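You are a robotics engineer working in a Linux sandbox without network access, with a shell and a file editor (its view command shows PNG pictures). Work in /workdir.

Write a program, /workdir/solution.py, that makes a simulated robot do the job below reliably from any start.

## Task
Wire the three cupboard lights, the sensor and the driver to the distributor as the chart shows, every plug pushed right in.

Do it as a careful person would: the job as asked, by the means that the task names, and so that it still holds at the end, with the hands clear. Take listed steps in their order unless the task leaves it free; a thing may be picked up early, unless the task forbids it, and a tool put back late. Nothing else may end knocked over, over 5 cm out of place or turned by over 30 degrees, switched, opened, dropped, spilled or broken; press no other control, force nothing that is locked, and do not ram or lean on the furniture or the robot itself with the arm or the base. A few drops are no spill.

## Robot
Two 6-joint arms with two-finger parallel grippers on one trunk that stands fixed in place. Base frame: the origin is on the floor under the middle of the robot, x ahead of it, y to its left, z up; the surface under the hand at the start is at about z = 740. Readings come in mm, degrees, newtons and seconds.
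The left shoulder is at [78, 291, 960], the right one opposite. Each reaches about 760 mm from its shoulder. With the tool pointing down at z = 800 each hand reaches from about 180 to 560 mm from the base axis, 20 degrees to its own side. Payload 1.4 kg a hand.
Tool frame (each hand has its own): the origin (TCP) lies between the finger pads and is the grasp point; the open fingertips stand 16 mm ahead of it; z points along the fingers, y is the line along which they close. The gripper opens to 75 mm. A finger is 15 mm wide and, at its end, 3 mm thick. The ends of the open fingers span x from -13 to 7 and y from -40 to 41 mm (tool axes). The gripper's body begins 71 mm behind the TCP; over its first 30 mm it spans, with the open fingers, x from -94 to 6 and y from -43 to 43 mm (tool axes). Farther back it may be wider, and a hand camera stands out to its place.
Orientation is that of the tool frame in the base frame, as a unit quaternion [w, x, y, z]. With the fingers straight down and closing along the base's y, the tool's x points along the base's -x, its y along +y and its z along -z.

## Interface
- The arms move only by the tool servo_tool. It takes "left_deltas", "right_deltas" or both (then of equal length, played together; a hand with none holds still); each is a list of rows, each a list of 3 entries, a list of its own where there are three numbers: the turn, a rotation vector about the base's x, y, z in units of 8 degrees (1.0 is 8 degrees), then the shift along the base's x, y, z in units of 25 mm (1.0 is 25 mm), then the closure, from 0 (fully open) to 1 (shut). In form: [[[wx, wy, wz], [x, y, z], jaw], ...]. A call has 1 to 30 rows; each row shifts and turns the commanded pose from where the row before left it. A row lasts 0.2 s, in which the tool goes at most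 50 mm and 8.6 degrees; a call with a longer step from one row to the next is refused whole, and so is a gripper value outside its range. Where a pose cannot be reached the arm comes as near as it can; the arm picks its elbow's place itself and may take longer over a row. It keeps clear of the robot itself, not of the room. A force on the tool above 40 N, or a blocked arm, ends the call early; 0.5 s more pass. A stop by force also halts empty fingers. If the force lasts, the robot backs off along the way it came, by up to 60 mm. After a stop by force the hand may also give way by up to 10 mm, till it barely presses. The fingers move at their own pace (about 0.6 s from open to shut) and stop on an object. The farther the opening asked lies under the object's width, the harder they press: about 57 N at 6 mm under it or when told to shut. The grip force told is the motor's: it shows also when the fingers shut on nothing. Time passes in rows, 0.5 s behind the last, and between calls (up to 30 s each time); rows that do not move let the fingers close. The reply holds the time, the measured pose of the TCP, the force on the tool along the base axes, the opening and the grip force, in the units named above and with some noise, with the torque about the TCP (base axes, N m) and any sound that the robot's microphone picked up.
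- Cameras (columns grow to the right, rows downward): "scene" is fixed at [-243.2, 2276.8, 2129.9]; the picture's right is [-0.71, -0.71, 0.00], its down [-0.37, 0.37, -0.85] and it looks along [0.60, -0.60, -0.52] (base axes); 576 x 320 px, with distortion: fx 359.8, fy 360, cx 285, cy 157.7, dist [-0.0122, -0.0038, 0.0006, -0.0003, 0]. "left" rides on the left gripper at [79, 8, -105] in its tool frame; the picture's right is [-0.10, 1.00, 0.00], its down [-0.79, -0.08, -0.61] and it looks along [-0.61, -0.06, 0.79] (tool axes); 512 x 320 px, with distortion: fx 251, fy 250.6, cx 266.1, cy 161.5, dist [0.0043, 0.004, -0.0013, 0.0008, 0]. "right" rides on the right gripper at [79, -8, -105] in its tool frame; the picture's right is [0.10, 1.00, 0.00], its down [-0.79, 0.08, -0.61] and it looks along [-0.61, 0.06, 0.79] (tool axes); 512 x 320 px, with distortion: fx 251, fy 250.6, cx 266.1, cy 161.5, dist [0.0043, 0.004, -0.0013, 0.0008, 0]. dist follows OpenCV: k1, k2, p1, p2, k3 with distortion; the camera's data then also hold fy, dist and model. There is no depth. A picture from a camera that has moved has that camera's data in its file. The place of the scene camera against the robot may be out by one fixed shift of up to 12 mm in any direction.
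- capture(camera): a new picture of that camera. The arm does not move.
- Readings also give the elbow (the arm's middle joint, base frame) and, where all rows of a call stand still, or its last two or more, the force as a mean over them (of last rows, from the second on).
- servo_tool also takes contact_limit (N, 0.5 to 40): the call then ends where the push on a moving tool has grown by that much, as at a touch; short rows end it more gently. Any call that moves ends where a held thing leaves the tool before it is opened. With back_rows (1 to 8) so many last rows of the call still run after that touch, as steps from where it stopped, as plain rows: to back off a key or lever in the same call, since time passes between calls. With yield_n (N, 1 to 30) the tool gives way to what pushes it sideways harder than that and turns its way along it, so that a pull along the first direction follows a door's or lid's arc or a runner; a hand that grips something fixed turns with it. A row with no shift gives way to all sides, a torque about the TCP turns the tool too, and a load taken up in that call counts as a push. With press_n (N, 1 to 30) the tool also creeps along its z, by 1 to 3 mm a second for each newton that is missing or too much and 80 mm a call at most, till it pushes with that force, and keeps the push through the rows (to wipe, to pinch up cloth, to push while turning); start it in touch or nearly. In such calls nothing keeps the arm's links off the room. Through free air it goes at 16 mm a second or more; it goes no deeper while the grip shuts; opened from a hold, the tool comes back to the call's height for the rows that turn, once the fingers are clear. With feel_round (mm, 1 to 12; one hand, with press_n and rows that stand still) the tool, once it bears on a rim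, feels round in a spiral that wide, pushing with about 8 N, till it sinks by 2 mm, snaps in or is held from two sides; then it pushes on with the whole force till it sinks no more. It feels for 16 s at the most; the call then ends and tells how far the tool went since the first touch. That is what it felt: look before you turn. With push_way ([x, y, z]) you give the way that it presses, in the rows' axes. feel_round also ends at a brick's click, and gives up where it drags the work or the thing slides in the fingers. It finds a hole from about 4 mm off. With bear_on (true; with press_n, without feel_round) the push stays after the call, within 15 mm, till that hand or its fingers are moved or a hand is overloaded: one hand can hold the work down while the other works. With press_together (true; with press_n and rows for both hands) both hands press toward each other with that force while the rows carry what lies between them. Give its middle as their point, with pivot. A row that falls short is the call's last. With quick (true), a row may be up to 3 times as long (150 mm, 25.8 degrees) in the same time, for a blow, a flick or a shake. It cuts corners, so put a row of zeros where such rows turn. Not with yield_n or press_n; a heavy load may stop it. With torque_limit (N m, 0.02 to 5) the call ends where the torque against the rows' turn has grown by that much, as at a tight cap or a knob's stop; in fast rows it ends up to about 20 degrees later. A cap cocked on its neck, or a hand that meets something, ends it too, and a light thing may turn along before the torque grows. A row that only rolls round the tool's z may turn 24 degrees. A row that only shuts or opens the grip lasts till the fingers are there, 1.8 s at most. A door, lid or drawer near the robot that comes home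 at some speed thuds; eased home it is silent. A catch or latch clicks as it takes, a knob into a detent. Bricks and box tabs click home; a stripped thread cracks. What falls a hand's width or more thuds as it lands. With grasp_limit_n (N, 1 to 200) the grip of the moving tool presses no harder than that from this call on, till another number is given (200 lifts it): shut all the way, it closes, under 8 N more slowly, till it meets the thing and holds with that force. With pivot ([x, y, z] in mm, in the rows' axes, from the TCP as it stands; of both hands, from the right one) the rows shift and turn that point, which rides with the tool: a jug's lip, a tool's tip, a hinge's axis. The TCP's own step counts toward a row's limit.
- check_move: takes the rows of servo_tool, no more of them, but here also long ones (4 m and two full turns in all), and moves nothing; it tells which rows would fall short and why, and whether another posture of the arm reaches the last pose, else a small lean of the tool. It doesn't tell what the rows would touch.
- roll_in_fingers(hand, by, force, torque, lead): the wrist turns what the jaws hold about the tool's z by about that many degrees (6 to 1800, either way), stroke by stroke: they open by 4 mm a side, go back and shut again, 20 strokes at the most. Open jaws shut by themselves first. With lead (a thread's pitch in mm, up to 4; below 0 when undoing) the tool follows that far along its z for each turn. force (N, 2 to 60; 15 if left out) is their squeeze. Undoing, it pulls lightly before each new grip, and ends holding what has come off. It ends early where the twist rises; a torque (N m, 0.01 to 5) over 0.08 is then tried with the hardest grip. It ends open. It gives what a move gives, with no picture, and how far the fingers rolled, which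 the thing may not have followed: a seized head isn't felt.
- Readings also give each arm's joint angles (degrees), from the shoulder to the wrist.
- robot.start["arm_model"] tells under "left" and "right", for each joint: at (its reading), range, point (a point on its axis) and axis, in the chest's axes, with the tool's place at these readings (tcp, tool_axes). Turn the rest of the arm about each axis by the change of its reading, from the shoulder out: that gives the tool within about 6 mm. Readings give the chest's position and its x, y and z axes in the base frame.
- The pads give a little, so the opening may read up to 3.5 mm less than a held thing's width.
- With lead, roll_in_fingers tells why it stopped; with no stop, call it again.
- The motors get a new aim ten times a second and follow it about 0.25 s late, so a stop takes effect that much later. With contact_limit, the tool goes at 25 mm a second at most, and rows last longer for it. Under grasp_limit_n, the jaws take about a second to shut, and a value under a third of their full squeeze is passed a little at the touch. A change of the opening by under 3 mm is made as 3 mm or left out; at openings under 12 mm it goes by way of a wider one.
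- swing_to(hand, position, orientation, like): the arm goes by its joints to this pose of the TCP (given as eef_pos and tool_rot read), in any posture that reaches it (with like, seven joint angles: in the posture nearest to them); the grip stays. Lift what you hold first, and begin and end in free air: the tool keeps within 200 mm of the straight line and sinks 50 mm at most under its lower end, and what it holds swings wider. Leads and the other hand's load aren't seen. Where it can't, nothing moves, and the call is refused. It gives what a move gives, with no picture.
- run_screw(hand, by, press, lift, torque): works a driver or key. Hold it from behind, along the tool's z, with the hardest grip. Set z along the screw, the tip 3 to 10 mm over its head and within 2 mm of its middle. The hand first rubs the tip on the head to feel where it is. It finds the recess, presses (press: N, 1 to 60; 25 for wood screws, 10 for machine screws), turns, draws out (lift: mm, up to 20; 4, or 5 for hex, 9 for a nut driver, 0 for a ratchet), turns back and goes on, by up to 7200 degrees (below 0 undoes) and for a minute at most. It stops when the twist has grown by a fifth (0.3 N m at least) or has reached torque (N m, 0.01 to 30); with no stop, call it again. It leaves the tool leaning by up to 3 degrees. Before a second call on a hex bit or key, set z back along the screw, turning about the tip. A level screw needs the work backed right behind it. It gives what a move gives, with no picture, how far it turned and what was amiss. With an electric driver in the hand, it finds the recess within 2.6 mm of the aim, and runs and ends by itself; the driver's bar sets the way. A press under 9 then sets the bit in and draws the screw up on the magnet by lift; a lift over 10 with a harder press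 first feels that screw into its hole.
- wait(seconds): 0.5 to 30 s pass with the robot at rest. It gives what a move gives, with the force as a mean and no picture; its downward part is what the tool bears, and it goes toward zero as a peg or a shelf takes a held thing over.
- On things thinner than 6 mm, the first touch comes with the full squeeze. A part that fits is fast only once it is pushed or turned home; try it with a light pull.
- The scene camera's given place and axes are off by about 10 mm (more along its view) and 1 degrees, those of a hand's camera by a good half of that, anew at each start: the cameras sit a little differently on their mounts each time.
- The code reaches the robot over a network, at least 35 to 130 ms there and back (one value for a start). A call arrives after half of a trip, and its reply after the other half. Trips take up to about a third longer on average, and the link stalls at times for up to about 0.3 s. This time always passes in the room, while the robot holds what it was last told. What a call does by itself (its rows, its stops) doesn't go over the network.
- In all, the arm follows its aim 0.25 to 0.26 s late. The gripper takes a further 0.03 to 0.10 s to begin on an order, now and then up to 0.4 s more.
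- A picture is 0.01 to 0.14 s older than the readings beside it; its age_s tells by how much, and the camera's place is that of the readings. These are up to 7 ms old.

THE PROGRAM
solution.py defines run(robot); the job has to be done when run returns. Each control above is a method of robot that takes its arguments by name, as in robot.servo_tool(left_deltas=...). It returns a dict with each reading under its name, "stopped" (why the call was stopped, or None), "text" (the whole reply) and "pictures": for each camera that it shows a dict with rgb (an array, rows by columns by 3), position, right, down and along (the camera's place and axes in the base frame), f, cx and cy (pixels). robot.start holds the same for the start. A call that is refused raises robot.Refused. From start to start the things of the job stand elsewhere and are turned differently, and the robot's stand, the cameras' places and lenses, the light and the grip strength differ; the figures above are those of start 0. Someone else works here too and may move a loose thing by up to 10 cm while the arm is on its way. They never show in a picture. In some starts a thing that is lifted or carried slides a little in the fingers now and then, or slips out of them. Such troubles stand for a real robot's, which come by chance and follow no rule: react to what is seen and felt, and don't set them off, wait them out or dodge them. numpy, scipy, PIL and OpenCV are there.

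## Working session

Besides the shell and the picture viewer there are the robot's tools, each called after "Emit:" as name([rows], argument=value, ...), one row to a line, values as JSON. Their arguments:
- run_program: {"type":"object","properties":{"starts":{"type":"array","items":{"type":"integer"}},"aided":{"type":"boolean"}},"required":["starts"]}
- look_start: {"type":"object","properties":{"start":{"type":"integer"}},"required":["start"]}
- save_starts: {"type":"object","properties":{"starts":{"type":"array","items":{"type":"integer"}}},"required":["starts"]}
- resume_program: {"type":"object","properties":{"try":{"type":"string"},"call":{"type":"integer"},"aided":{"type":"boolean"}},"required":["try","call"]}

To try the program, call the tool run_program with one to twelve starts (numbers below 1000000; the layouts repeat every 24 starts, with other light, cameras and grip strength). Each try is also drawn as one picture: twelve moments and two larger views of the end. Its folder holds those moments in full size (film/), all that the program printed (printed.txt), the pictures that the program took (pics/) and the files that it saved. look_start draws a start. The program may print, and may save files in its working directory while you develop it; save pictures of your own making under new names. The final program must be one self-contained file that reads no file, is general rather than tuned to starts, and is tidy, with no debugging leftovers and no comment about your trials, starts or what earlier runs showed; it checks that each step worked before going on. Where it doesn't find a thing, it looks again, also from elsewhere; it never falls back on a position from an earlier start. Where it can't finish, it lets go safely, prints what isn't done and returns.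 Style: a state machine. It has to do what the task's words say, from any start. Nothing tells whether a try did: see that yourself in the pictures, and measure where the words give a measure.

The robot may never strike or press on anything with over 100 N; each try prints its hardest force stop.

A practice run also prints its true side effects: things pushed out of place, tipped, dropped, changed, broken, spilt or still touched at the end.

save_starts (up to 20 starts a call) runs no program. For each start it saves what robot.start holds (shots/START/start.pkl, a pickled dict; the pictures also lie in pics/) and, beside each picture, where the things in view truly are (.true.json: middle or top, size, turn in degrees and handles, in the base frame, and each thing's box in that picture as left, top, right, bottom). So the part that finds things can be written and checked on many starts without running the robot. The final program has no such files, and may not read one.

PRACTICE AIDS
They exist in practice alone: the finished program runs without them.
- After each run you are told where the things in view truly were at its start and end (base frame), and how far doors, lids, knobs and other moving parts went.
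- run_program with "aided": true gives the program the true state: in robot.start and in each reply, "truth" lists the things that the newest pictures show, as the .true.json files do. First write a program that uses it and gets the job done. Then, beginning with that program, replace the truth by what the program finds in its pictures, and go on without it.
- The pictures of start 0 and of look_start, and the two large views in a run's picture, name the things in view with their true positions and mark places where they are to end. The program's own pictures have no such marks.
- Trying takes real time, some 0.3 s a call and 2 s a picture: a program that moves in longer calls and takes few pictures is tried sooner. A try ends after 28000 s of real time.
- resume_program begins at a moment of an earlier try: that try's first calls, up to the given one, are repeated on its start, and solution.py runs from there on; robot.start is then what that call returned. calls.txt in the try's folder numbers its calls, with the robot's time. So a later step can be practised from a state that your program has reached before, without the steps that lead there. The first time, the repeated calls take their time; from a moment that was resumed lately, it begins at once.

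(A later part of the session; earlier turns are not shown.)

```bash
cd /workdir; cat src/z_job.py
```

```text
# ----------------------------------------------------------------------------------------------------------------
# The job
# ----------------------------------------------------------------------------------------------------------------

# Hand poses for the first look round, as (x, y on the arm's own side, z, heading to that side, tilt).
OVERVIEW = ((300, 330, 960, 0, -5), (330, 150, 980, 0, 10), (370, 220, 950, 0, 28), (380, 20, 950, -20, 22),
            (290, 60, 920, -30, 0))
# Near views of the sockets and of the table, as (ahead, to the arm's own side, height, swing, tilt, distance).
SURVEY_SIGHTS = (*[(-65, side, SOCKET_HEIGHT, 0, 30, 183) for side in (260, 130, 0, -100)],
                 (-120, -50, TABLE, -85, 20, 235), (-100, 80, TABLE, -50, 20, 235), (-95, 285, TABLE, 45, 20, 235),
                 (-120, 380, TABLE, 80, 20, 235), (-190, 300, TABLE, 0, 0, 235), (-150, 80, TABLE, 0, 0, 235))
# Views of the chart, as (left, swing, tilt, distance).
CHART_SIGHTS = ((220, 0, 52, 450), (205, 10, 58, 400), (240, -10, 55, 420), (220, 20, 50, 470))
SOCKETS = (*LAMPS, SENSOR, *TERMINALS.values())
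LIFT, CARRY = 24.0, 52.0
FLEX = 0.35  # mm that the hand seems to advance for each newton that it pushes with
# How to try the pin, as (left, up) from the socket and a pitch; one that misses slides down the face.
PROBES = ((0.0, 1.2, 0.0), (0.0, 3.8, 0.0), (0.0, 1.5, 0.0), (2.2, 2.5, 0.0), (-2.2, 2.5, 0.0), (0.0, 1.5, 6.0),
          (0.0, 1.5, -6.0), (0.0, -2.0, 0.0), (0.0, 2.5, 0.0), (0.0, 6.0, 3.0))
# Each push as (N, pitch, yaw): the hand rocks by these angles, and holds less hard, so that a canted pin straightens.
PUSHES = ((4, 0, 0), (7, 0, 0), (10, 3, 0), (13, 4, 0), (16, 5, 0), (16, 4, 2), (19, 4, -2), (22, 5, 0), (25, 3, 0))
STEADY_PUSH, PUSHING_GRIP, FULL_GRIP = 10.0, 27.0, 200.0  # N; harder pushes come as pulses
PULLS = (0.0, 5.0, 9.0, 13.0)
SEATED = 4.5  # a plug that is seen farther out of its socket than this is pushed again
ASKEW = 18.0  # a plug that is pitched by more than this in the fingers is laid down and taken anew
SURE_PAIRING = 25.0
DETOUR = 5.0  # a direct plan that costs more than this is weighed against laying the plug down first
MOST_SETBACKS, MOST_RESEATS, MOST_STATES = 30, 4, 700
UNUSABLE = (ValueError, IndexError, cv2.error)  # what comes of fitting something to a picture that does not show it


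class State(enum.Enum):
    SURVEY = "find the board and calibrate the arms"
    CHART = "read the chart"
    SCAN = "find the loose plugs"
    CHOOSE = "choose the next plug"
    INSPECT = "look closely at the plug"
    DRAW = "draw the plug away from the board"
    TUG = "bring the plug out by its cable"
    PICK = "pick up the plug"
    LAY = "lay the plug down"
    GAUGE = "see how the plug sits in the fingers"
    INSERT = "plug it in"
    VERIFY = "check the sockets"
    RESEAT = "push a plug home again"
    RECOVER = "let go and get clear"
    FINISH = "withdraw"
    DONE = "done"


class Job:
    """The state machine: each state's method does its step, checks it and returns the next state."""

    def __init__(self, robot):
        self.rig = Rig(robot)
        self.arms = self.rig.arms
        self.views = [View(robot.start["pictures"][arm.hand], arm) for arm in self.arms]
        self.board = self.wiring = self.table = None
        self.step = self.end = self.plan = self.grip = self.held = None
        self.is_due, self.opening = False, OPEN_GAP
        self.setbacks = self.doubts = 0

    def run(self, state=State.SURVEY):
        for count in itertools.count():
            note("==", state.name)  #DBG
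            try:
                state = getattr(self, state.name.lower())()
            except (Trouble, *UNUSABLE) as trouble:
                print(f"Could not {state.value}: {trouble}.")
                note("TROUBLE", state.name, trouble if isinstance(trouble, Trouble) else _tb.format_exc())  #DBG
                self.setbacks += 1
                state = (State.DONE if state is State.FINISH else State.FINISH if self.setbacks > MOST_SETBACKS + 2
                         else State.RECOVER)
            if state is State.DONE:
                return self.report()
            if state in (State.CHOOSE, State.VERIFY) and count > MOST_STATES:
                state = State.FINISH

    def report(self):
        if not self.wiring:
            print("Not done: nothing is wired.")
            return
        undone = ", ".join(end.colour for end in self.wiring.ends if end.socket is None or not end.snapped)
        print(f"Not done: these plugs are not right in: {undone}." if undone else "Done: all nine plugs are in.")

    # Looking

    def behold(self, ahead, left, height, swing, tilt, distance, arms=None):
        """A view of a place in the board's frame, by the arm on that side if it can, or None."""
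        point = self.board.place(ahead, left, height)
        arms = arms or sorted(self.arms, key=lambda arm: -arm.side * point[1])
        return self.rig.behold(arms, point, self.board.heading + swing, tilt, distance)

    def vary(self, spread):
        """An offset that differs after each setback, so that a second look comes from elsewhere."""
        return spread * math.sin(2.4 * (self.setbacks + self.doubts))

    def look_round(self, arm):
        """Views of the table with open fingers, from which the camera's mount is found."""
        arm.set_gap(FULL_GAP)
        views = []
        for x, y, z, heading, tilt in OVERVIEW:
            self.rig.reach(arm, vec(x + self.vary(20.0), arm.side * (y + self.vary(40.0)), z),
                           tool_axes(arm.side * heading + self.vary(12.0), tilt))
            views.append(self.rig.look(arm))
        groups = [views] + [list(group) for group in itertools.combinations(views, 2)]
        if arm.eye is arm.told_eye and not any(find_mount(arm, group) for group in groups):
            raise Trouble(f"the {arm.hand} fingertips do not stand out in the pictures")
        return views

    def survey(self):
        views = self.views[:2] + [view for arm in self.arms for view in self.look_round(arm)]
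        survey = Survey(self.arms)
        for view in views:
            view.update()
            survey.add(view)
        survey.fit()
        self.board, likeness = Board.find(views)
        note("board", self.board.origin, self.board.heading, likeness)  #DBG
        if likeness < 0.4:
            raise Trouble("the board is not in sight")
        for arm in self.arms[::-1]:
            arm.set_gap(0.0)
            for ahead, left, height, swing, tilt, distance in SURVEY_SIGHTS:
                view = self.behold(ahead, 30.0 + arm.side * left, height, arm.side * swing, tilt, distance, [arm])
                if view:
                    views.append(view)
                    survey.add(view)
        agreeing = survey.fit()
        sighted = self.board.refine(views, SOCKETS)
        note("survey", agreeing, sighted, *[arm.model for arm in self.arms])  #DBG
        if min(agreeing) < 150 or sighted < 8:
            raise Trouble("too few marks and sockets are seen")
        self.views = views
        return State.CHART

    def chart(self):
        readings = []
        for arm in self.arms:
            arm.set_gap(FULL_GAP)
        for left, swing, tilt, distance in CHART_SIGHTS:
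            view = self.behold(195.0, left + self.vary(40.0), TABLE + 110.0, swing + self.vary(8.0), tilt, distance)
            reading = view and read_chart(view, self.board, self.views)
            note("chart", reading)  #DBG
            if reading and reading in readings:
                self.wiring, self.views = Wiring(self.board, reading), []
                return State.SCAN
            readings.append(reading)
        raise Trouble("no two readings agree")

    def scan(self):
        spots = [(-65, 370), (-180, 370), (-180, 160), (-65, 160), (-65, -50), (-180, -50), (-180, -260), (-65, -260)]
        for arm in self.arms:
            arm.set_gap(0.0)
        views = [self.behold(ahead + self.vary(15.0), left + self.vary(35.0), TABLE, self.vary(15.0), 0.0, 235.0)
                 for ahead, left in (spots[::-1] if self.arms[0] in self.rig.parked else spots)]
        self.table = Scan([view for view in views if view], self.board)
        self.wiring.update(self.table, lambda end: self.way_out(end) == math.inf)
        return State.CHOOSE

    # Deciding

    def choose(self):
        if not self.wiring.loose():
            return State.VERIFY
        steps, margin = self.wiring.steps()
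        note("margin", margin, self.wiring.misfit[np.triu_indices(6, 1)].round())  #DBG
        if (margin < SURE_PAIRING or not all(step.end.in_sight for step in steps)) and self.doubts < 2:
            self.doubts += 1
            return State.SCAN
        movable = [step for step in steps if step.end.in_sight and step.end.handled < 2 and step.end.balks < 2]
        self.step = next((step for step in movable if self.wiring.is_in_the_way(step, steps[0])), steps[0])
        self.end, self.is_due = self.step.end, self.step is steps[0]
        if not self.end.plug:
            self.end.plug = Plug(self.end.colour, self.board.place(-25.0, self.step.socket, TABLE), self.board.axes)
        self.make_plan()
        return State.TUG if self.plan.grip.hold.action == "TUG" else State.INSPECT

    def planner(self, plug):
        end, board = self.end, self.board
        loose = [other.plug for other in self.wiring.loose() if other is not end and other.in_sight]
        seated = [seat(board, other.colour, other.socket) for other in self.wiring.seated() if other is not end]
        return Planner(self.arms, board, self.step, plug, loose, seated)

    def other_end(self):
        """The plug at the other end of the chosen lead, if it is known, and whether it is fixed there."""
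        other = self.step.other
        if other is None:
            return seat(self.board, RED, DRIVER, out=-2 * HALF_LENGTH - TAIL), True
        if other.socket is not None:
            return seat(self.board, other.colour, other.socket), True
        return other.plug if other.in_sight else None, False

    def places(self, planner, stow):
        """Where the chosen plug could be laid down, given where the other end of its lead is."""
        (other, taut), arches = self.other_end(), set(itertools.chain(*self.wiring.circuits)) - {self.step.socket}
        anchor = (self.board.place(-45.0, self.step.other_socket, TABLE) if taut
                  else other.place(-HALF_LENGTH - TAIL) if other else None)
        return planner.places(self.table, anchor, taut, arches, stow)

    def make_plan(self, sure=True):
        end, planner = self.end, self.planner(self.end.plug)
        self.plan = cheapest([planner.direct()] if self.is_due and sure and not planner.needs_bow else [])
        if self.plan.cost > DETOUR:
            grips = list(planner.grips())
            detour = planner.detour(grips, self.places(planner, stow=end.colour != WHITE and not self.is_due))
            self.plan = detour if detour.cost + 1.0 < self.plan.cost else self.plan
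            hardship = cheapest(grips).cost if self.plan else math.inf
            if hardship > END_TO_END.cost:
                pull = cheapest([*planner.drawings(), *planner.tugs(self.table, *self.other_end())])
                self.plan = pull if pull.cost < hardship else self.plan
        if not self.plan:
            end.balks += 1
            raise Trouble(f"no hand can take the {end.colour} plug")
        p, g = self.plan, self.plan.grip  #DBG
        note("plan", end.colour, self.board.local(end.plug.centre)[:2].round(), round(end.plug.heading), "to", self.step.socket, g.arm.hand, "cost", round(p.cost, 1), "z", g.tool[:, 2], "rev" * int(g.tool[1, 1] < 0), g.hold.action, "along", round(g.hold.along), "roll", p.lean[1], "goal", p.goal and (self.board.local(p.goal.centre)[:2].round().tolist(), round(p.goal.heading)))  #DBG

    def look_closely(self):
        """Renews the chosen plug's pose from a near view by the arm that is to handle it, if need be from the sides."""
        end, grip, sightings = self.end, self.plan.grip, []
        for arm in self.arms:
            arm.set_gap(OPEN_GAP)
        heading = heading_of(grip.pose(end.plug)[1][:, 1]) - 90.0
        for swing, tilt, handicap in ((0.0, 3.0, 0.0), (55.0, 15.0, 2.5), (-55.0, 15.0, 2.5)):
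            sight = end.plug.centre, heading + swing, tilt, 205.0
            view = self.rig.behold([grip.arm], *sight) or self.rig.behold(self.arms, *sight)
            near = [plug for plug in (Scan([view], self.board).plugs(end.colour, end.plug.centre, 45.0) if view else [])
                    if plug.fit > 0.8 * LEAST_FIT[end.colour] and norm(plug.centre - end.plug.centre) < 30.0]
            note("inspect", [((p.centre - end.plug.centre) @ end.plug.axes, round(wrap(p.heading - end.plug.heading), 1), round(float(p.fit), 2), round(float(p.surety), 2)) for p in near])  #DBG
            sightings += [(0.5 * norm(plug.centre - end.plug.centre) - 10.0 * plug.fit + handicap, plug)
                          for plug in near]
            if any(plug.fit > 1.5 * LEAST_FIT[end.colour] for plug in near):
                break
        if not sightings:
            end.mistrust(grip)
            raise Trouble(f"the {end.colour} plug is not where it was")
        end.see(min(sightings, key=lambda sighting: sighting[0])[1])

    def inspect(self):
        self.look_closely()
        self.make_plan(sure=self.end.plug.surety > 0.6 or self.end.handled > 2)
        return State[self.plan.grip.hold.action]

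    # Handling

    def close_on(self, *gaps, bearing=0.0):
        """Sets the open fingers down as planned and closes them to these gaps, bearing on the table by so many N."""
        rig, grip, plug = self.rig, self.plan.grip, self.end.plug
        arm, (tcp, tool) = grip.arm, grip.pose(plug)
        self.end.mistrust(grip)
        self.opening = max(grip.hold.gap, OPEN_GAP)
        arm.set_gap(grip.hold.gap)
        rig.reach(arm, tcp + 19.0 * UP, tool)
        rig.move(arm, (tcp + 13.0 * UP, tool), speed=5.0)
        rig.settle(arm, tcp + 13.0 * UP, tool, (1.8, 1.0, 2.5), plug.axes)
        rig.move(arm, (tcp, tool), speed=3.5)
        note("down", (arm.true_pose()[0] - tcp) @ plug.axes, arm.force)  #DBG
        if arm.true_pose()[0][2] < tcp[2] + 6.0 or arm.force[2] < 3.0:
            rig.settle(arm, tcp, tool, (3.0, 2.0, 0.9), plug.axes, nudges=3)
        if arm.true_pose()[0][2] > tcp[2] + 3.5:
            raise Trouble("something lies under the fingers")
        if bearing:
            rig.ramp(arm, rig.loaded(arm, tool, FINGERTIP, -bearing * UP))
            note("bear", (arm.true_pose()[0] - tcp) @ plug.axes, arm.force)  #DBG
        for gap in gaps:
            rig.grip(arm, gap)
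        note("shut", (arm.true_pose()[0] - tcp) @ plug.axes, np.degrees(rotvec_of(arm.true_pose()[1] @ tool.T)), arm.gap, arm.force)  #DBG

    def take_hold(self):
        grip = self.plan.grip
        if not grip.is_holding():
            raise Trouble("the fingers did not close on the plug alone")
        self.grip = self.held = grip.closed(*grip.arm.true_pose(), self.end.plug)

    def draw(self):
        end, arm = self.end, self.plan.grip.arm
        self.close_on(2 * HALF_LENGTH - 4.0)
        at, rot = arm.true_pose()
        self.rig.tow(arm, (at + self.plan.goal.centre - end.plug.centre + 3.0 * UP, rot), speed=5.0)
        note("drawn", arm.gap, arm.force)  #DBG
        if arm.gap < 2 * HALF_LENGTH - 2.5:
            raise Trouble("the fingers did not keep it")
        end.plug.centre = self.plan.goal.centre
        self.let_go(arm)
        return State.CHOOSE

    def tug(self):
        """Pulls at the cable; the next scan shows whether the plug has come along."""
        end, arm = self.end, self.plan.grip.arm
        self.close_on(8.0, 0.0, bearing=6.0)  # in two stages, so that slanted fingers have time to sink to the table
        if arm.gap > 9.0:
            raise Trouble("the fingers did not close on the cable alone")
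        (at, rot), pull = arm.true_pose(), self.plan.goal.centre - end.plug.centre
        self.rig.tow(arm, (at + 0.1 * pull + 6.0 * UP, rot), (at + pull + 10.0 * UP, rot), speed=8.0)
        end.plug.centre = end.plug.centre + 0.7 * pull
        self.let_go(arm)
        return State.SCAN

    def pick(self):
        self.close_on(0.0)
        self.take_hold()
        self.lift()
        self.end.failures.clear()
        self.end.handled += 1
        return State.LAY if self.plan.goal else State.GAUGE

    def lift(self):
        """Raises the held plug, drawing it back from under whatever may lie on its nose and away from the board."""
        arm, plug = self.grip.arm, self.grip.below(self.end.plug)
        at, rot = arm.true_pose()
        shift = -18.0 * level(plug.heading)
        shift -= max(0.0, self.board.local(plug.centre + shift)[0] + 35.0) * self.board.axes[:, 0]
        shift *= arm.strain(at + shift + LIFT * UP, rot) < math.inf
        self.rig.tow(arm, (at + 0.2 * shift + 7.0 * UP, rot), (at + shift + LIFT * UP, rot), speed=9.0)
        self.grip.check()

    def put_down(self, grip, goal):
        arm = grip.arm
        tcp, tool = grip.pose(goal)
        at, rot = arm.true_pose()
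        over = tcp + LIFT * UP - 25.0 * level(goal.heading)
        rise = min(norm(over - at) / 4.0, CARRY - LIFT) * UP
        self.rig.tow(arm, (at + rise, rot), (over + rise, tool), (over, tool), speed=15.0)
        grip.check()
        self.rig.move(arm, (tcp + 6.0 * UP, tool), (tcp - 0.5 * UP, tool), speed=6.0)
        self.end.plug = grip.below(self.end.plug)
        self.let_go(arm)

    def let_go(self, arm):
        """Opens the fingers and raises them so high that a cable which hangs on one of them slides off."""
        self.grip = None
        self.rig.grip(arm, max(arm.gap, self.opening))
        at, rot = arm.true_pose()
        height = next((z for z in (CRUISE + 70.0, CRUISE + 35.0) if arm.strain(vec(at[:2], z), rot) < math.inf), CRUISE)
        if at[2] < height - 10.0:
            self.rig.move(arm, (vec(at[:2], height), rot), speed=14.0)

    def lay(self):
        self.put_down(self.grip, self.plan.goal)
        return State.CHOOSE if self.is_due else State.SCAN

    # Plugging in

    def gauge(self):
        rig, end, grip = self.rig, self.end, self.grip
        toward = math.copysign(1.0, self.step.other_socket - self.step.socket)
        upright = 8.0 - math.degrees(math.atan2(grip.tool[0, 2], -grip.tool[2, 2]))
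        poses = [grip.pose(seat(self.board, end.colour, self.step.socket + toward * left, SOCKET_HEIGHT + up, 95.0,
                                (upright + pitch, self.plan.lean[1])))
                 for pitch in (0.0, 12.0) for left, up in ((35, 20), (10, 10), (-15, 20), (-40, 10))]
        poses = [pose for pose in poses if grip.arm.strain(*pose) < math.inf][:2]
        if not poses:
            raise Trouble("the hand cannot show it to its camera")
        at, rot = grip.arm.true_pose()
        views = []
        for way in ([(at + (CARRY - LIFT) * UP, rot), poses[0]], poses[-1:]):
            rig.tow(grip.arm, *way, speed=15.0)
            grip.check()
            views.append(rig.look(grip.arm))
        pitch, shift = sit_in_hand(views, self.board, grip, end.colour)
        if abs(pitch) > ASKEW and end.handled < 5:
            raise Trouble("it hangs askew in the fingers")
        self.held = grip.tipped(pitch, shift)
        return State.INSERT

    def line_up(self, out, left=0.0, up=0.0):
        """The hand's pose with the held plug so far out of its socket, and so far off the socket's axis."""
        plug = seat(self.board, self.end.colour, self.step.socket + left, SOCKET_HEIGHT + up, out, self.plan.lean)
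        return self.held.pose(plug)

    def insert(self):
        rig, end, arm, pin = self.rig, self.end, self.held.arm, PIN[self.end.colour]
        *probe, pitch = PROBES[end.misses % len(PROBES)]
        planner = self.planner(end.plug)
        self.plan = next(filter(None, (planner.way_in(self.held, pitch + skew) for skew in (0, -4, 4, -8, 8))), None)
        if not self.plan:
            raise Trouble("it sits askew in the fingers")
        offset = self.sight_socket() + probe
        rig.move(arm, self.line_up(pin + 18.0, offset[0], 12.0), self.line_up(pin + 10.0, *offset), speed=10.0)
        rig.move(arm, self.line_up(pin + 5.0, *offset), speed=3.0)
        rig.settle(arm, *self.line_up(pin + 5.0, *offset), (1.8, 0.5, 0.5), self.board.axes,
                   self.held.point(HALF_LENGTH + pin), nudges=8)
        self.held.check()
        note("probe", probe, self.plan.lean)  #DBG
        return self.drive_home(offset)

    def drive_home(self, offset):
        """Pushes the plug in and lets go of it if it snaps home or sticks; else draws it back for another try."""
        end = self.end
        if self.push(offset):
            end.snapped, end.reseats = True, 0
        if end.snapped or not self.draw_back():
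            end.socket, end.step, self.doubts = self.step.socket, self.step, 0
            self.let_go(self.held.arm)
            return State.SCAN if end.snapped and self.wiring.loose() else State.VERIFY
        end.socket, end.misses = None, end.misses + 1
        if end.misses % 2 == 0:
            raise Trouble("the plug does not go home")
        return State.GAUGE

    def way_left(self, offset, force=0.0):
        """How far the held plug seems to be from home, as (out, left, up), while the hand pushes with this force."""
        (at, rot), (tcp, tool) = self.held.arm.true_pose(), self.line_up(0.0, *offset)
        tip = self.held.point(HALF_LENGTH + PIN[self.end.colour])
        return (at + rot @ tip - tcp - tool @ tip) @ self.board.axes * [-1, 1, 1] + [FLEX * force, 0, 0]

    def sight_socket(self):
        """Looks past the fingers at the socket and its open neighbours. Returns how far (left, up) they are off."""
        arm, socket, filled = self.held.arm, self.step.socket, [end.socket for end in self.wiring.ends]
        near, sightings = [left for left in SOCKETS if left not in filled and abs(left - socket) < 100.0], []
        for aside in (-38.0 * arm.side, 52.0 * arm.side):
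            way = self.line_up(60.0, aside, 24.0), self.line_up(32.0, aside, 20.0)
            if socket not in dict(sightings) and arm.strain(*way[1]) < math.inf:
                self.rig.tow(arm, *way, speed=12.0)
                sightings += self.board.sightings(self.rig.look(arm), near, 6.0)
                note("offsets", [(left, (seen - [left, SOCKET_HEIGHT]).round(1)) for left, seen in sightings])  #DBG
        weights = [1.0 / (1.0 + abs(left - socket) / 30.0) for left, _ in sightings]
        return sum((weight * (seen - [left, SOCKET_HEIGHT]) for weight, (left, seen) in zip(weights, sightings)),
                   np.zeros(2)) / (0.15 + sum(weights))

    def push(self, offset):
        """Feeds the pin into the socket and pushes ever harder until the plug snaps home. Tells whether it did."""
        rig, arm = self.rig, self.held.arm
        tcp, tool = self.line_up(0.0, *offset)
        tip, ahead = self.held.point(HALF_LENGTH + PIN[self.end.colour]), self.board.axes[:, 0]
        rig.heard, steady, stopped = "", 1.5, None
        rig.squeeze(arm, PUSHING_GRIP)
        rig.move(arm, (tcp, tool), speed=2.0)
        for force, pitch, yaw in PUSHES:
            out, *aside = self.way_left(offset, 0.0 if stopped else steady)
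            note("  push", steady, self.way_left(offset, 0.0 if stopped else steady), arm.force, rig.heard)  #DBG
            astray = out < -5.0 or norm(aside) > max(steady, 6.5) or (out > 14.0 and force > STEADY_PUSH)
            if "snap" in rig.heard or astray or "force" in str(stopped):
                break
            note("  shove", force)  #DBG
            steady, rock = min(force, STEADY_PUSH), turn(self.board.axes @ np.radians([0.0, pitch, yaw]))
            peak, one_way, other_way = [rig.loaded(arm, spin @ tool, tip, force * ahead)
                                        for spin in (np.eye(3), rock, rock.T)]
            pulse = [peak, one_way, peak, other_way, peak] if pitch else []
            stopped = rig.ramp(arm, *pulse, *[rig.loaded(arm, tool, tip, steady * ahead)] * 2)
        rig.ramp(arm, rig.loaded(arm, tool, tip, 0.0 * ahead), pace=4.0)
        rig.squeeze(arm, FULL_GRIP)
        note("  eased", self.way_left(offset), arm.force, arm.gap, rig.heard)  #DBG
        return "snap" in rig.heard

    def draw_back(self):
        """Pulls the held plug back from its socket, harder if it sticks. Tells whether it came."""
        rig, arm, back = self.rig, self.held.arm, -self.board.axes[:, 0]
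        (at, rot), tool, tip = arm.true_pose(), self.line_up(0.0)[1], self.held.point(HALF_LENGTH)
        start = at + rot @ tip
        rig.move(arm, (at + 20.0 * back, rot), speed=4.0)
        for force in PULLS:
            if force:
                rig.ramp(arm, *[rig.loaded(arm, tool, tip, force * back)] * 2)
            at, rot = arm.true_pose()
            note("  pull", force, (at + rot @ tip - start) @ self.board.axes, arm.force)  #DBG
            if (at + rot @ tip - start) @ back > 8.0 + FLEX * force:
                return True
        rig.ramp(arm, rig.loaded(arm, tool, tip, 0.0 * back), pace=4.0)
        return False

    def way_out(self, end):
        """How far a plug is seen to stand out of its socket; if it seems to, the middle one of three looks counts."""
        outs = []
        for swing, tilt in ((0.0, 0.0), (25.0, -8.0), (-25.0, 4.0)):
            view = self.behold(-27.0, end.socket, SOCKET_HEIGHT, swing + self.vary(8.0), tilt, 180.0)
            outs += [sit_in_socket(view, self.board, end.colour, end.socket)] if view else []
            if outs and outs[0] <= SEATED:
                break
        return np.median(outs) if outs else 0.0

    def verify(self):
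        for arm in self.arms:
            arm.set_gap(0.0)
        for end in sorted(self.wiring.seated(), key=lambda end: (end.snapped, -end.socket)):
            if end.reseats < (int(not self.wiring.loose()) if end.snapped else MOST_RESEATS):
                out = self.way_out(end)
                if out > SEATED or not end.snapped:
                    end.plug = seat(self.board, end.colour, end.socket, out=min(out, 8.0))
                    self.end, self.step = end, end.step
                    return State.RESEAT
        return State.SCAN if self.wiring.loose() else State.FINISH

    def reseat(self):
        end = self.end
        end.reseats += 1
        self.plan = cheapest(self.planner(end.plug).entries[BODY_HOLDS[0]])
        if not self.plan:
            raise Trouble("no hand can reach it")
        end.plug.axes = frame(self.board.heading, *self.plan.lean)
        self.close_on(0.0)
        if self.plan.grip.arm.gap < 9.0:
            self.wiring.unseat(end)
        self.take_hold()
        return self.drive_home(np.zeros(2))

    # Ending

    def recover(self):
        grip, self.grip = self.grip, None
        if grip and grip.is_holding():
            self.lay_aside(grip)
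        for arm in self.arms:
            if arm not in self.rig.parked:
                self.let_go(arm)
        if self.setbacks > MOST_SETBACKS:
            return State.FINISH
        return State.SCAN if self.wiring else State.SURVEY

    def lay_aside(self, grip):
        """Draws the held plug back from the board and lays it on a clear spot, unless it lies on the table already."""
        at, rot = grip.arm.true_pose()
        if (at + rot @ grip.point(0.0))[2] > TABLE + 12.0:
            back = min(LAID + 5.0 - self.board.local(grip.below(self.end.plug).centre)[0], 0.0)
            self.rig.follow(grip.arm, self.rig.path(grip.arm, [(at + back * self.board.axes[:, 0], rot)], 5.0))
            grip.check()
            planner = self.planner(grip.below(self.end.plug))
            plan = planner.detour([Plan(0.0, grip)], self.places(planner, stow=False))
            self.put_down(grip, plan.goal or planner.plug)

    def finish(self):
        for arm in self.arms:
            self.rig.park(arm)
        return State.DONE


def run(robot):
    Job(robot).run()
```

```bash
cd /workdir; cat src/g_leads.py src/j_wiring.py
```

```text
# ----------------------------------------------------------------------------------------------------------------
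# Plugs and leads on the table. A plug's frame: the middle of its body, x along the pin
# ----------------------------------------------------------------------------------------------------------------

COLOURS = WHITE, BLACK, RED = ("white", "black", "red")
HALF_LENGTH, HALF_WIDTH, TAIL, CABLE_RADIUS = 13.0, 6.5, 10.0, 1.75
PIN = {WHITE: 10.0, BLACK: 15.0, RED: 10.0}
CABLE = {WHITE: 430.0, BLACK: 265.0, RED: 245.0}  # from tail to tail, or to the driver
WORST_MISFIT = 70.0
GREEN = np.float32([-0.2, 1.0, -0.8])
TABLE_FRONT, TABLE_RIGHT, TABLE_LEFT = -248.0, -440.0, 505.0
BODY = np.array(list(itertools.product((-HALF_LENGTH, HALF_LENGTH), *[(-HALF_WIDTH, HALF_WIDTH)] * 2)))


class Plug:
    """A plug and how it lies; fit tells how clearly it was seen, and surety how clearly which end has the pin."""

    def __init__(self, colour, centre, axes, fit=0.0, surety=0.0):
        self.colour, self.centre, self.axes, self.fit, self.surety = colour, vec(centre), axes, fit, surety

    def reversed(self):
        return Plug(self.colour, self.centre, self.axes * [-1, -1, 1], self.fit, -self.surety)

    @property
    def heading(self):
        return heading_of(self.axes[:, 0])

    def place(self, along, left=0.0, up=0.0):
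        return self.centre + np.stack(np.broadcast_arrays(along, left, up), -1) @ self.axes.T
    def __repr__(self):  #DBG
        return f"<{self.colour} {self.centre.round(1)} h{self.heading:.0f} f{self.fit:.2f} s{self.surety:.2f}>"  #DBG


def on_table(local, margin=0.0):
    """Whether these places, in the board's frame, lie on the free part of the table."""
    ahead, left = local[..., 0], local[..., 1]
    plate = (ahead > PLATE[0] - margin) & (left > PLATE[1] - margin) & (left < PLATE[2] + margin)
    return ((ahead > TABLE_FRONT + margin) & (ahead < BACK_WALL - margin) & (left > TABLE_RIGHT + margin)
            & (left < TABLE_LEFT - margin) & ~plate)


def relief_of(view, board):
    """Each pixel's colour against that of the table around it, and for each paint how far to trust the pixel."""
    colour = np.log(blur(view.rgb.astype(np.float32), 0.6) + 3.0)
    small = cv2.resize(colour, None, fx=0.25, fy=0.25, interpolation=cv2.INTER_AREA)
    pixels = 4.0 * np.indices(small.shape[:2])[::-1].reshape(2, -1).T + 1.5

    def free(height, margin):
        places = view.on_plane(pixels, UP * (TABLE + height))
        inside = on_table(board.local(places), margin) & ((places - view.eye) @ view.axes[:, 2] > 0)
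        return inside.reshape(small.shape[:2]).astype(np.float32)

    table = free(0.0, 3.0) * shrink(view.open_mask(), 4)[2::4, 2::4]
    if table.sum() < 30:
        return np.zeros_like(colour), 0.0
    ground = np.broadcast_to(np.median(small[table > 0], 0), small.shape)
    for spread, sigma in ((0.3, 8.0), (0.16, 4.0), (0.12, 3.0)):
        apart = small - ground
        weight = table * np.exp(-(apart ** 2).mean(2) / spread ** 2 - ((apart @ GREEN) / 0.1) ** 2)
        ground = (blur(small * weight[..., None], sigma) + 0.02 * ground) / (blur(weight, sigma) + 0.02)[..., None]
    low, high = free(0.0, 0.0), free(2 * HALF_WIDTH + 1.0, 0.0)
    ground, trust = [cv2.resize(image, view.rgb.shape[1::-1], interpolation=cv2.INTER_LINEAR)
                     for image in (ground, np.dstack([np.maximum(low, high), low, np.maximum(low, high)]))]
    return colour - ground, trust


def redness(relief):
    return np.clip((relief[..., 0] - relief[..., 1:].mean(2) - 0.3) / 0.7, 0.0, 1.0)


def greyness(relief):
    """1 for what is neither red nor as green as the table. A shadow stays green, which tells it from a black plug."""
    return np.clip(-blur(relief @ GREEN, 0.6) / 0.17, -0.2, 1.1) * np.clip(1.0 - 3.0 * redness(relief), 0.0, 1.0)


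def paints(view, board):
    """How white, black and red each pixel is against the table around it, in three channels of about 0 to 1."""
    relief, trust = relief_of(view, board)
    light, red, grey = relief.mean(2), redness(relief), greyness(relief)
    dark = np.clip((-light - 0.1) / 0.3, 0.0, 1.0)
    white = (1.0 - dark) * (0.4 * grey + 0.6 * np.clip(light / 0.45, -0.2, 1.1) * (red < 0.2))
    black = 0.75 * grey * dark + 0.3 * np.clip((-light - 0.3) / 0.6, 0.0, 1.0) * (red < 0.2)
    return bridged(np.float32(np.dstack([white, black, red]) * (0.4 + 0.6 * trust)))


def bridged(paint):
    """The paints with each of them carried on under the cables of other colours that lie across it."""
    own = np.maximum(paint, 0.0)
    cover = np.clip(cv2.dilate(own.sum(2, keepdims=True) - own, disc(1)) / 0.5, 0.0, 1.0)
    return paint + cover * (cv2.morphologyEx(paint, cv2.MORPH_CLOSE, disc(6)) - paint)


def before_plate(view, board, paint):
    """The paints with what lies before the plate's grey front judged against that front, where it faces the camera."""
    if board.local(view.eye)[0] > PLATE[0] - 10.0:
        return paint
    light = blur(view.log.mean(2), 0.6)
    front = Grid(board.place(PLATE[0], PLATE[2], PLATE_TOP), -UP, -board.axes[:, 1], (20, int(PLATE[2] - PLATE[1])))
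    shades, seen = view.sample(front.points(), light)
    ground = np.ma.median(np.ma.array(shades, mask=~seen), 1, keepdims=True).filled(0.0)
    for spread in (0.3, 0.2, 0.15):
        weight = seen * np.exp(-((shades - ground) / spread) ** 2)
        total, weight = ndimage.gaussian_filter1d([shades * weight, weight], 20.0)
        ground = np.float32((total + 0.02 * ground) / (weight + 0.02))
    places = view.on_plane(np.indices(light.shape)[::-1].reshape(2, -1).T, front.origin, board.axes[:, 0])
    rows, columns = [each.reshape(light.shape) for each in front.cell(places)]
    light -= lookup(ground, columns, rows)
    red = paint[..., 2]
    own = np.dstack([np.clip(light / 0.5, 0.0, 1.0), np.clip((-light - 0.08) / 0.35, 0.0, 1.0) * (red < 0.2), red])
    rays = ((places - view.eye) @ board.axes[:, :2]).reshape(light.shape + (2,))
    share = np.clip(np.minimum(rows, PLATE_TOP - TABLE + 1.0 - rows), 0.0, 1.0)
    share *= (columns > 0) * (columns < front.shape[1]) * np.clip((rays[..., 0] / norm(rays, 2) - 0.5) / 0.25, 0.0, 1.0)
    return np.float32(paint + share[..., None] * (own - paint))


def plug_fit(view, image, centres, axes, margin):
    """How well plugs in these poses fit one channel of a view's paints, and what share of each one is in view."""
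    eye = np.einsum("nij,ni->nj", axes, view.eye - centres)

    def shade(points):
        values, seen = view.sample(centres[:, None] + np.einsum("nij,pj->npi", axes, points), image)
        return values, seen.astype(np.float32)

    def step(points, normal):
        (inner, seen), (outer, seen_too) = shade(points - margin * normal), shade(points + margin * normal)
        return ((inner - outer) * seen * seen_too).sum(1) / np.maximum((seen * seen_too).sum(1), 0.5 * len(points))

    top, seen = shade(np.array([(x, y, HALF_WIDTH) for x in np.linspace(-10, 10, 5) for y in (-4, 0, 4)]))
    top = np.minimum(top, 1.0)
    mean = (top * seen).sum(1) / np.maximum(seen.sum(1), 1.0)
    fit = solid = 0.4 * mean + 0.6 * np.sort(np.where(seen > 0, top, mean[:, None]), 1)[:, :7].mean(1)
    for axis, sign in itertools.product((0, 1), (-1, 1)):
        normal, half = sign * np.eye(3)[axis], BODY[-1, axis]
        spots = np.linspace(-11, 11, 7) if axis else (-5.0, -3.5, 3.5, 5.0)
        edge = half * normal + np.outer(spots, np.eye(3)[1 - axis])
        shown = np.clip((eye @ normal - half) / np.maximum(eye[:, 2], 1.0) * HALF_WIDTH / margin, 0.0, 1.0)
        upper, lower = step(edge + HALF_WIDTH * UP, normal), step(edge - (HALF_WIDTH - 1.0) * UP, normal)
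        fit = fit + (0.4 if axis else 0.3) * (np.maximum(upper, -0.1) + shown * np.maximum(lower, 0.0))
    return fit * np.clip(0.4 + 1.1 * solid, 0.4, 1.0), seen.mean(1)


def tail_fit(view, image, plug):
    """How clearly a view shows a tail with a cable behind this plug: from about -1 (none) to 1."""
    eye = (view.eye - plug.centre) @ plug.axes

    def shade(along, left, up):
        values, seen = view.sample(plug.place(along, left, up), image)
        hidden = along + (eye[0] - along) * (HALF_WIDTH - up) / (eye[2] - up) > -HALF_LENGTH - 1.5
        return (np.clip(values / 0.8, 0.0, 1.0) - 0.5) * (seen & ~(hidden & (eye[0] > along)))

    flanks = shade(np.array([-15.5, -18.0, -20.5]), np.array([[-2.3], [2.3]]), 1.0).mean()
    swing, bend, run = np.meshgrid(np.arange(-24, 25, 6), np.arange(-2.4, 2.5, 0.4), np.arange(2, 40, 4), indexing="ij")
    arcs = -HALF_LENGTH - TAIL - 4.0 * np.exp(1j * np.radians(swing + bend * run)).cumsum(2)
    cable = np.average(shade(arcs.real, arcs.imag, np.maximum(-0.2 * run, -4.5)), 2, 50.0 - run).max()
    return 0.8 * flanks + 1.2 * cable


class Scan:
    """What some views of the table show of the plugs and leads."""

    def __init__(self, views, board):
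        self.views, self.board = views, board
        self.paints = {view: before_plate(view, board, paints(view, board)) for view in views}

    def picture(self, grid):
        """The paints on a raster, and how well each cell is seen."""
        return mosaic(self.views, grid.points(), self.paints.get)

    def litter(self):
        grid = self.board.plan(0.0, TABLE_LEFT, TABLE + 3.0, (130, 475), 2.0)
        return grid, np.clip(self.picture(grid)[0].max(2) - 0.25, 0.0, 1.0)

    def clutter(self, points):
        """How much of any paint lies at these places of the table, as a mean."""
        grid, litter = self.litter
        return lookup(litter, *grid.cell(points)[::-1]).mean()

    def witnesses(self, colour, point):
        """The views that see a point best, each with its weight and its paint of a colour."""
        rated = [(view.sample(point)[1] * (view.eye[2] - TABLE) / norm(view.eye - point) ** 2, view)
                 for view in self.views]
        return [(quality ** 2, view, np.ascontiguousarray(self.paints[view][..., COLOURS.index(colour)]))
                for quality, view in sorted(rated, key=lambda pair: -pair[0])[:3] if quality > 0]

    def fits(self, colour, centres, axes, margin):
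        total, weights = np.zeros(len(centres)), 1e-30
        for weight, view, image in self.witnesses(colour, centres.mean(0)):
            fit, share = plug_fit(view, image, centres, axes, margin)
            weight *= share.mean() ** 4 + 1e-3
            total, weights = total + weight * fit, weights + weight
        return total / weights

    def tail(self, plug):
        """How clearly the views show a tail with a cable behind this plug, or 0 if none of them can tell."""
        witnesses = self.witnesses(plug.colour, plug.place(-HALF_LENGTH))
        return (sum(weight * tail_fit(view, image, plug) for weight, view, image in witnesses)
                / (1e-30 + sum(weight for weight, _, _ in witnesses)))

    def orient(self, plug):
        """The plug, turned round if the cable is seen at its other end."""
        plug.surety = self.tail(plug) - self.tail(plug.reversed())
        return plug if plug.surety > 0 else plug.reversed()

    def search(self, plug, reach, step, turns, margin):
        """The best of the poses around that of a plug."""
        shifts = np.arange(-reach, reach + 0.01, step)
        centres = plug.place(*np.meshgrid(shifts, shifts)).reshape(-1, 3)
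        axes = np.array([frame(plug.heading + angle) for angle in turns])
        centres, axes = np.repeat(centres, len(axes), 0), np.tile(axes, (len(centres), 1, 1))
        fits = self.fits(plug.colour, centres, axes, margin)
        return Plug(plug.colour, centres[fits.argmax()], axes[fits.argmax()], fits.max())

    def sharpen(self, plug):
        plug = self.search(plug, 3.0, 1.0, np.arange(-12, 13, 4), 1.6)
        return self.search(plug, 1.0, 0.5, np.arange(-3, 4, 1.5), 1.2)

    def plugs(self, colour, around=None, reach=None):
        """All that may be plugs of a colour, the clearest first."""
        if around is None:
            grid = self.board.plan(60, TABLE_LEFT, TABLE + 11.0, (215, 630), 1.5)
        else:
            grid = Grid(vec(around[:2] + reach, TABLE + 11.0), (-1, 0, 0), (0, -1, 0), (int(reach / 0.75),) * 2, 1.5)
        picture, quality = self.picture(grid)
        inside = on_table(self.board.local(grid.points()), -4.0) & (quality > 0.2)
        paint = np.clip(picture[..., COLOURS.index(colour)], 0, 1) * inside
        solid = blur(cv2.morphologyEx(paint, cv2.MORPH_OPEN, disc(2)), 4.0)
        peaks = np.argwhere((solid == cv2.dilate(solid, disc(5))) & (solid > 0.12))
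        found = []
        for row, column in sorted(peaks, key=lambda peak: -solid[tuple(peak)])[:16]:
            plug = Plug(colour, vec(grid.place(row, column)[:2], TABLE + HALF_WIDTH), np.eye(3))
            found.append(self.sharpen(self.search(plug, 7.5, 2.5, np.arange(0, 180, 15), 2.4)))
        distinct = []
        for plug in sorted(found, key=lambda each: -each.fit):
            local = self.board.local(plug.centre)
            margin = 2.0 if local[0] < 15.0 else 30.0
            if on_table(local, margin) and not any(overlap(plug, other) for other in distinct):
                distinct.append(self.orient(plug))
        return distinct

    def gaps(self, colour):
        """A raster of the table, and how much each cell lacks of a colour's paint: from 0 to 1."""
        grid = self.board.plan(20.0, TABLE_LEFT, TABLE + 3.0, (290, 945))
        picture, quality = self.picture(grid)
        paint = blur(picture[..., COLOURS.index(colour)], 0.7)
        return grid, np.where(quality > 0.2, 1.0 - np.clip(paint / 0.7, 0.0, 1.0), 0.6).astype(np.float32)

    def cable(self, plug, reach):
        """Places near a plug where its cable is clearly seen, each as a plug that lies there along the cable."""
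        grid, gaps = self.gaps(plug.colour)
        ways = np.exp(1j * np.radians(np.arange(0.0, 180.0, 10.0)))
        cells = np.argwhere(gaps < 0.4) @ [1.0, 1j]
        if plug.colour == WHITE:
            traces = [trace(gaps, *tail_cell(grid, plug), length) for length in np.arange(18, reach - TAIL, 24)]
            cells = np.array([ends[costs.argmin()] for ends, _, costs in traces])
        strips = cells[:, None, None, None] + ways[:, None, None] * (np.arange(-9.0, 10.0, 3.0) + [[-6j], [0j], [6j]])
        shades = lookup(gaps, strips.imag, strips.real).mean(3)
        clarity = shades[..., ::2].min(2) - shades[..., 1]
        spots = []
        for k in (-clarity.max(1)).argsort():
            centre, way = vec(grid.place(cells[k].real, cells[k].imag)[:2], plug.centre[2]), ways[clarity[k].argmax()]
            if clarity[k].max() > 0.4 and all(norm(spot.centre - centre) > 14.0 for spot in spots):
                heading = heading_of(way.real * grid.down + way.imag * grid.right)
                spots.append(Plug(plug.colour, centre, frame(heading), clarity[k].max()))
        note("   cable", [(self.board.local(s.centre)[:2].round().tolist(), round(s.heading), round(float(s.fit), 1)) for s in spots])  #DBG
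        return [spot for spot in spots if 32.0 < norm(spot.centre - plug.centre) < reach]

    def misfits(self, plugs):
        """For each two of these white plugs, how badly a white cable of the right length fits between their tails."""
        grid, gaps = self.gaps(WHITE)
        tails, ways = np.transpose([tail_cell(grid, plug) for plug in plugs])
        costs = np.empty((len(plugs), len(plugs)))
        for k, (tail, way) in enumerate(zip(tails, ways)):
            ends, courses, cost = trace(gaps, tail, way, CABLE[WHITE])
            miss = (ends[:, None] - tails) / ways
            costs[k] = (cost[:, None] + (miss.real / 3.0) ** 2 + (miss.imag / 2.0) ** 2
                        + (np.angle(-courses[:, None] / ways, deg=True) / 15.0) ** 2).min(0)
        return np.minimum(0.5 * (costs + costs.T), WORST_MISFIT)


def tail_cell(grid, plug):
    """Where on a raster the cable leaves a plug, and in which direction, as complex numbers."""
    start, further = [complex(*grid.cell(plug.place(-HALF_LENGTH - TAIL - behind))) for behind in (0.0, 1.0)]
    return start, further - start


def trace(gaps, start, way, length):
    """The ends, last directions and costs of the smooth lines of that length that keep best off the gaps.

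    Places and directions are complex numbers: row + i * column.
    """
    count, bends = round(length / 6.0), np.array([-24.0, -12.0, -4.0, 0.0, 4.0, 12.0, 24.0])
    ends, ways, costs = np.array([start]), np.array([way]), np.zeros(1)
    for _ in range(count):
        ways = ways[:, None] * np.exp(1j * np.radians(bends))
        middles, ends = [(ends[:, None] + ways * part * length / count).ravel() for part in (0.5, 1.0)]
        lacking = sum(lookup(gaps, places.imag, places.real) for places in (middles, ends))
        costs = (costs[:, None] + (bends / 22.0) ** 2).ravel() + lacking
        ways, order = ways.ravel(), costs.argsort()
        cells = vec(1.0, 1e3, 1e6) @ np.round([ends.real / 2.0, ends.imag / 3.0, np.angle(ways, deg=True) / 10.0])
        keep = order[np.sort(np.unique(cells[order], return_index=True)[1])[:1500]]
        ends, ways, costs = ends[keep], ways[keep], costs[keep]
    return ends, ways, costs


def overlap(plug, other):
    axis, other_axis = [each.place(np.linspace(-11, 11, 6)) for each in (plug, other)]
    return norm(axis[:, None, :2] - other_axis[:, :2], 2).min() < 8.0
# ----------------------------------------------------------------------------------------------------------------
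# The wiring: which plugs belong to one lead, and which socket each of them is to go to
# ----------------------------------------------------------------------------------------------------------------

LEAST_FIT = {WHITE: 0.8, BLACK: 0.55, RED: 0.95}
# One piece of the work: an end, the socket that it goes to, and the same for its lead's other end (None at the driver).
Step = collections.namedtuple("Step", "end socket other other_socket")


class End:
    """One end of a lead: its plug as last seen, or the socket that it sits in."""

    def __init__(self, colour):
        self.colour, self.plug, self.socket, self.step = colour, None, None, None
        self.in_sight = self.snapped = False
        self.handled = self.balks = self.misses = self.reseats = 0
        self.failures, self.failed_at = [], None

    def mistrust(self, grip):
        """Counts a grip as a failure until the plug is lifted or seen to have left its place."""
        self.failures.append(grip)
        self.failed_at = self.plug.centre

    def doubt(self, plug):
        """A cost for taking a plug to be this end's, by how far it would have moved and turned."""
        if not self.plug:
            return 9.0
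        turned = min(abs(wrap(self.plug.heading - plug.heading)), 60.0)
        return math.sqrt(norm(self.plug.centre - plug.centre) + 0.5 * turned)

    def see(self, plug):
        """Takes a new sighting of the plug, weighing its direction against the one that was known."""
        if self.plug and norm(self.plug.centre - plug.centre) < 30.0:
            plug.surety += 0.6 * self.plug.surety * (plug.axes[:, 0] @ self.plug.axes[:, 0])
        if self.failures and norm(self.failed_at - plug.centre) > 30.0:
            self.failures = self.failures[-1:]
        self.plug, self.in_sight = plug if plug.surety >= 0 else plug.reversed(), True


def pairings(items):
    """All ways to split the items into pairs."""
    if not items:
        yield []
    for k in range(1, len(items)):
        for rest in pairings(items[1:k] + items[k + 1:]):
            yield [(items[0], items[k])] + rest


class Wiring:
    """What is known of the five leads."""

    def __init__(self, board, chart):
        self.board = board
        self.circuits = sorted(((TERMINALS[chart[lamp]], lamp) for lamp in LAMPS), reverse=True)
        self.ends = [End(colour) for colour in [WHITE] * 6 + [BLACK] * 2 + [RED]]
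        self.misfit = np.full((6, 6), 0.5 * WORST_MISFIT)

    def loose(self, colour=None):
        return [end for end in self.ends if end.socket is None and colour in (None, end.colour)]

    def seated(self):
        return [end for end in self.ends if end.socket is not None]

    def unseat(self, end):
        print(f"A {end.colour} plug has come out of its socket.")
        note("OUT", end.socket)  #DBG
        end.plug, end.socket = Plug(end.colour, self.board.place(-60.0, end.socket, TABLE), np.eye(3)), None
        end.snapped, end.reseats = False, 0

    def may_be_seated(self, plug):
        """Whether what looks like a plug on the table is where a seated one of its colour shows from above."""
        ahead, left = self.board.local(plug.centre)[:2]
        sockets = [end.socket for end in self.seated() if end.colour == plug.colour]
        return ahead > -28.0 and any(abs(left - socket) < 18.0 for socket in sockets)

    def update(self, scan, is_empty):
        """Recognises the loose plugs in a new scan and follows the white cables between them.

        One plug too many on the table may have been pulled out: is_empty looks at the socket that an end was put in.
        """
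        for colour in COLOURS:
            found = [plug for plug in scan.plugs(colour)
                     if plug.fit > LEAST_FIT[colour] * (1.0 + self.may_be_seated(plug))]
            for end in self.seated():
                if end.colour == colour and len(found) > len(self.loose(colour)):
                    if scan.tail(seat(self.board, colour, end.socket)) < 0.0 and is_empty(end):
                        self.unseat(end)
            ends = self.loose(colour)
            note("scan", colour, len(ends), [(self.board.local(p.centre)[:2].round().tolist(), round(p.heading), round(float(p.fit), 1), round(float(p.surety), 1)) for p in found[:len(ends) + 1]])  #DBG
            found = found[:len(ends)]
            doubts = np.reshape([end.doubt(plug) for end in ends for plug in found], (len(ends), len(found)))
            for end in ends:
                end.in_sight = False
            for row, column in zip(*optimize.linear_sum_assignment(doubts)):
                ends[row].see(found[column])
        seen = [k for k, end in enumerate(self.ends[:6]) if end.socket is None and end.in_sight]
        if len(seen) > 1:
            misfits = scan.misfits([self.ends[k].plug for k in seen])
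            traced, pairs = misfits.min(1) < 0.6 * WORST_MISFIT, np.ix_(seen, seen)
            self.misfit[pairs] += 0.5 * (traced | traced[:, None]) * (misfits - self.misfit[pairs])

    def where(self, end):
        """Where an end is, as (ahead, left)."""
        if end.socket is not None:
            return vec(0.0, end.socket)
        return self.board.local(end.plug.centre)[:2] if end.plug else vec(TABLE_FRONT, 0.0)

    def share_out(self, leads, circuits):
        """Gives each circuit a lead, as a step for each of its ends; empty if the seated ends do not allow it.

        The leads that lie nearer to the board get the earlier circuits, so that none ends under those wired before it.
        """
        options, ways_round = [], itertools.product((1, -1), repeat=len(leads))
        for order, flips in itertools.product(itertools.permutations(leads), ways_round):
            shares = [[Step(lead[::flip][k], circuit[k], lead[::flip][1 - k], circuit[1 - k]) for k in (0, 1)]
                      for lead, flip, circuit in zip(order, flips, circuits)]
            if all(step.end.socket in (None, step.socket) for share in shares for step in share):
                cost = sum(rank * self.where(step.end)[0] + (self.where(step.end)[1] - step.socket) ** 2 / 5000.0
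                           for rank, share in enumerate(shares) for step in share)
                options.append((cost, shares))
        return min(options, key=lambda option: option[0], default=(math.inf, []))[1]

    def steps(self):
        """The steps that are left, in their order, and by how much the white plugs' pairing beats the next best.

        The lights' terminals go first, from the left, and then the lights, from the right: so no lead has to be
        carried over one that lies on it. The sensor follows, and the driver is last.
        """
        options = []
        for pairs in pairings(list(range(6))):
            shares = self.share_out([[self.ends[k] for k in pair] for pair in pairs], self.circuits)
            if shares:
                options.append((sum(self.misfit[pair] for pair in pairs), shares))
        (cost, lights), (next_cost, _), *_ = sorted(options + [(math.inf, [])], key=lambda option: option[0])
        terminals, lamps = zip(*lights)
        steps = [*terminals, *sorted(lamps, key=lambda step: step.socket),
                 *self.share_out([self.ends[6:8]], [(TERMINALS["S"], SENSOR)])[0],
                 Step(self.ends[8], TERMINALS["IN"], None, DRIVER)]
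        return [step for step in steps if step.end.socket is None], next_cost - cost

    def is_in_the_way(self, step, first):
        """Whether a step's plug would be covered or shut out from its socket by the cable of the first step."""
        ahead, left = self.where(step.end)
        if step.end in (first.end, first.other):
            return False
        if step.end.colour == WHITE:
            return ahead > ARCH and abs(left - first.socket) < 40.0
        enclosed = (step.socket - first.socket) * (step.socket - first.other_socket) < 0
        return enclosed and (left - first.socket) * np.sign(step.socket - first.socket) < 35.0
```

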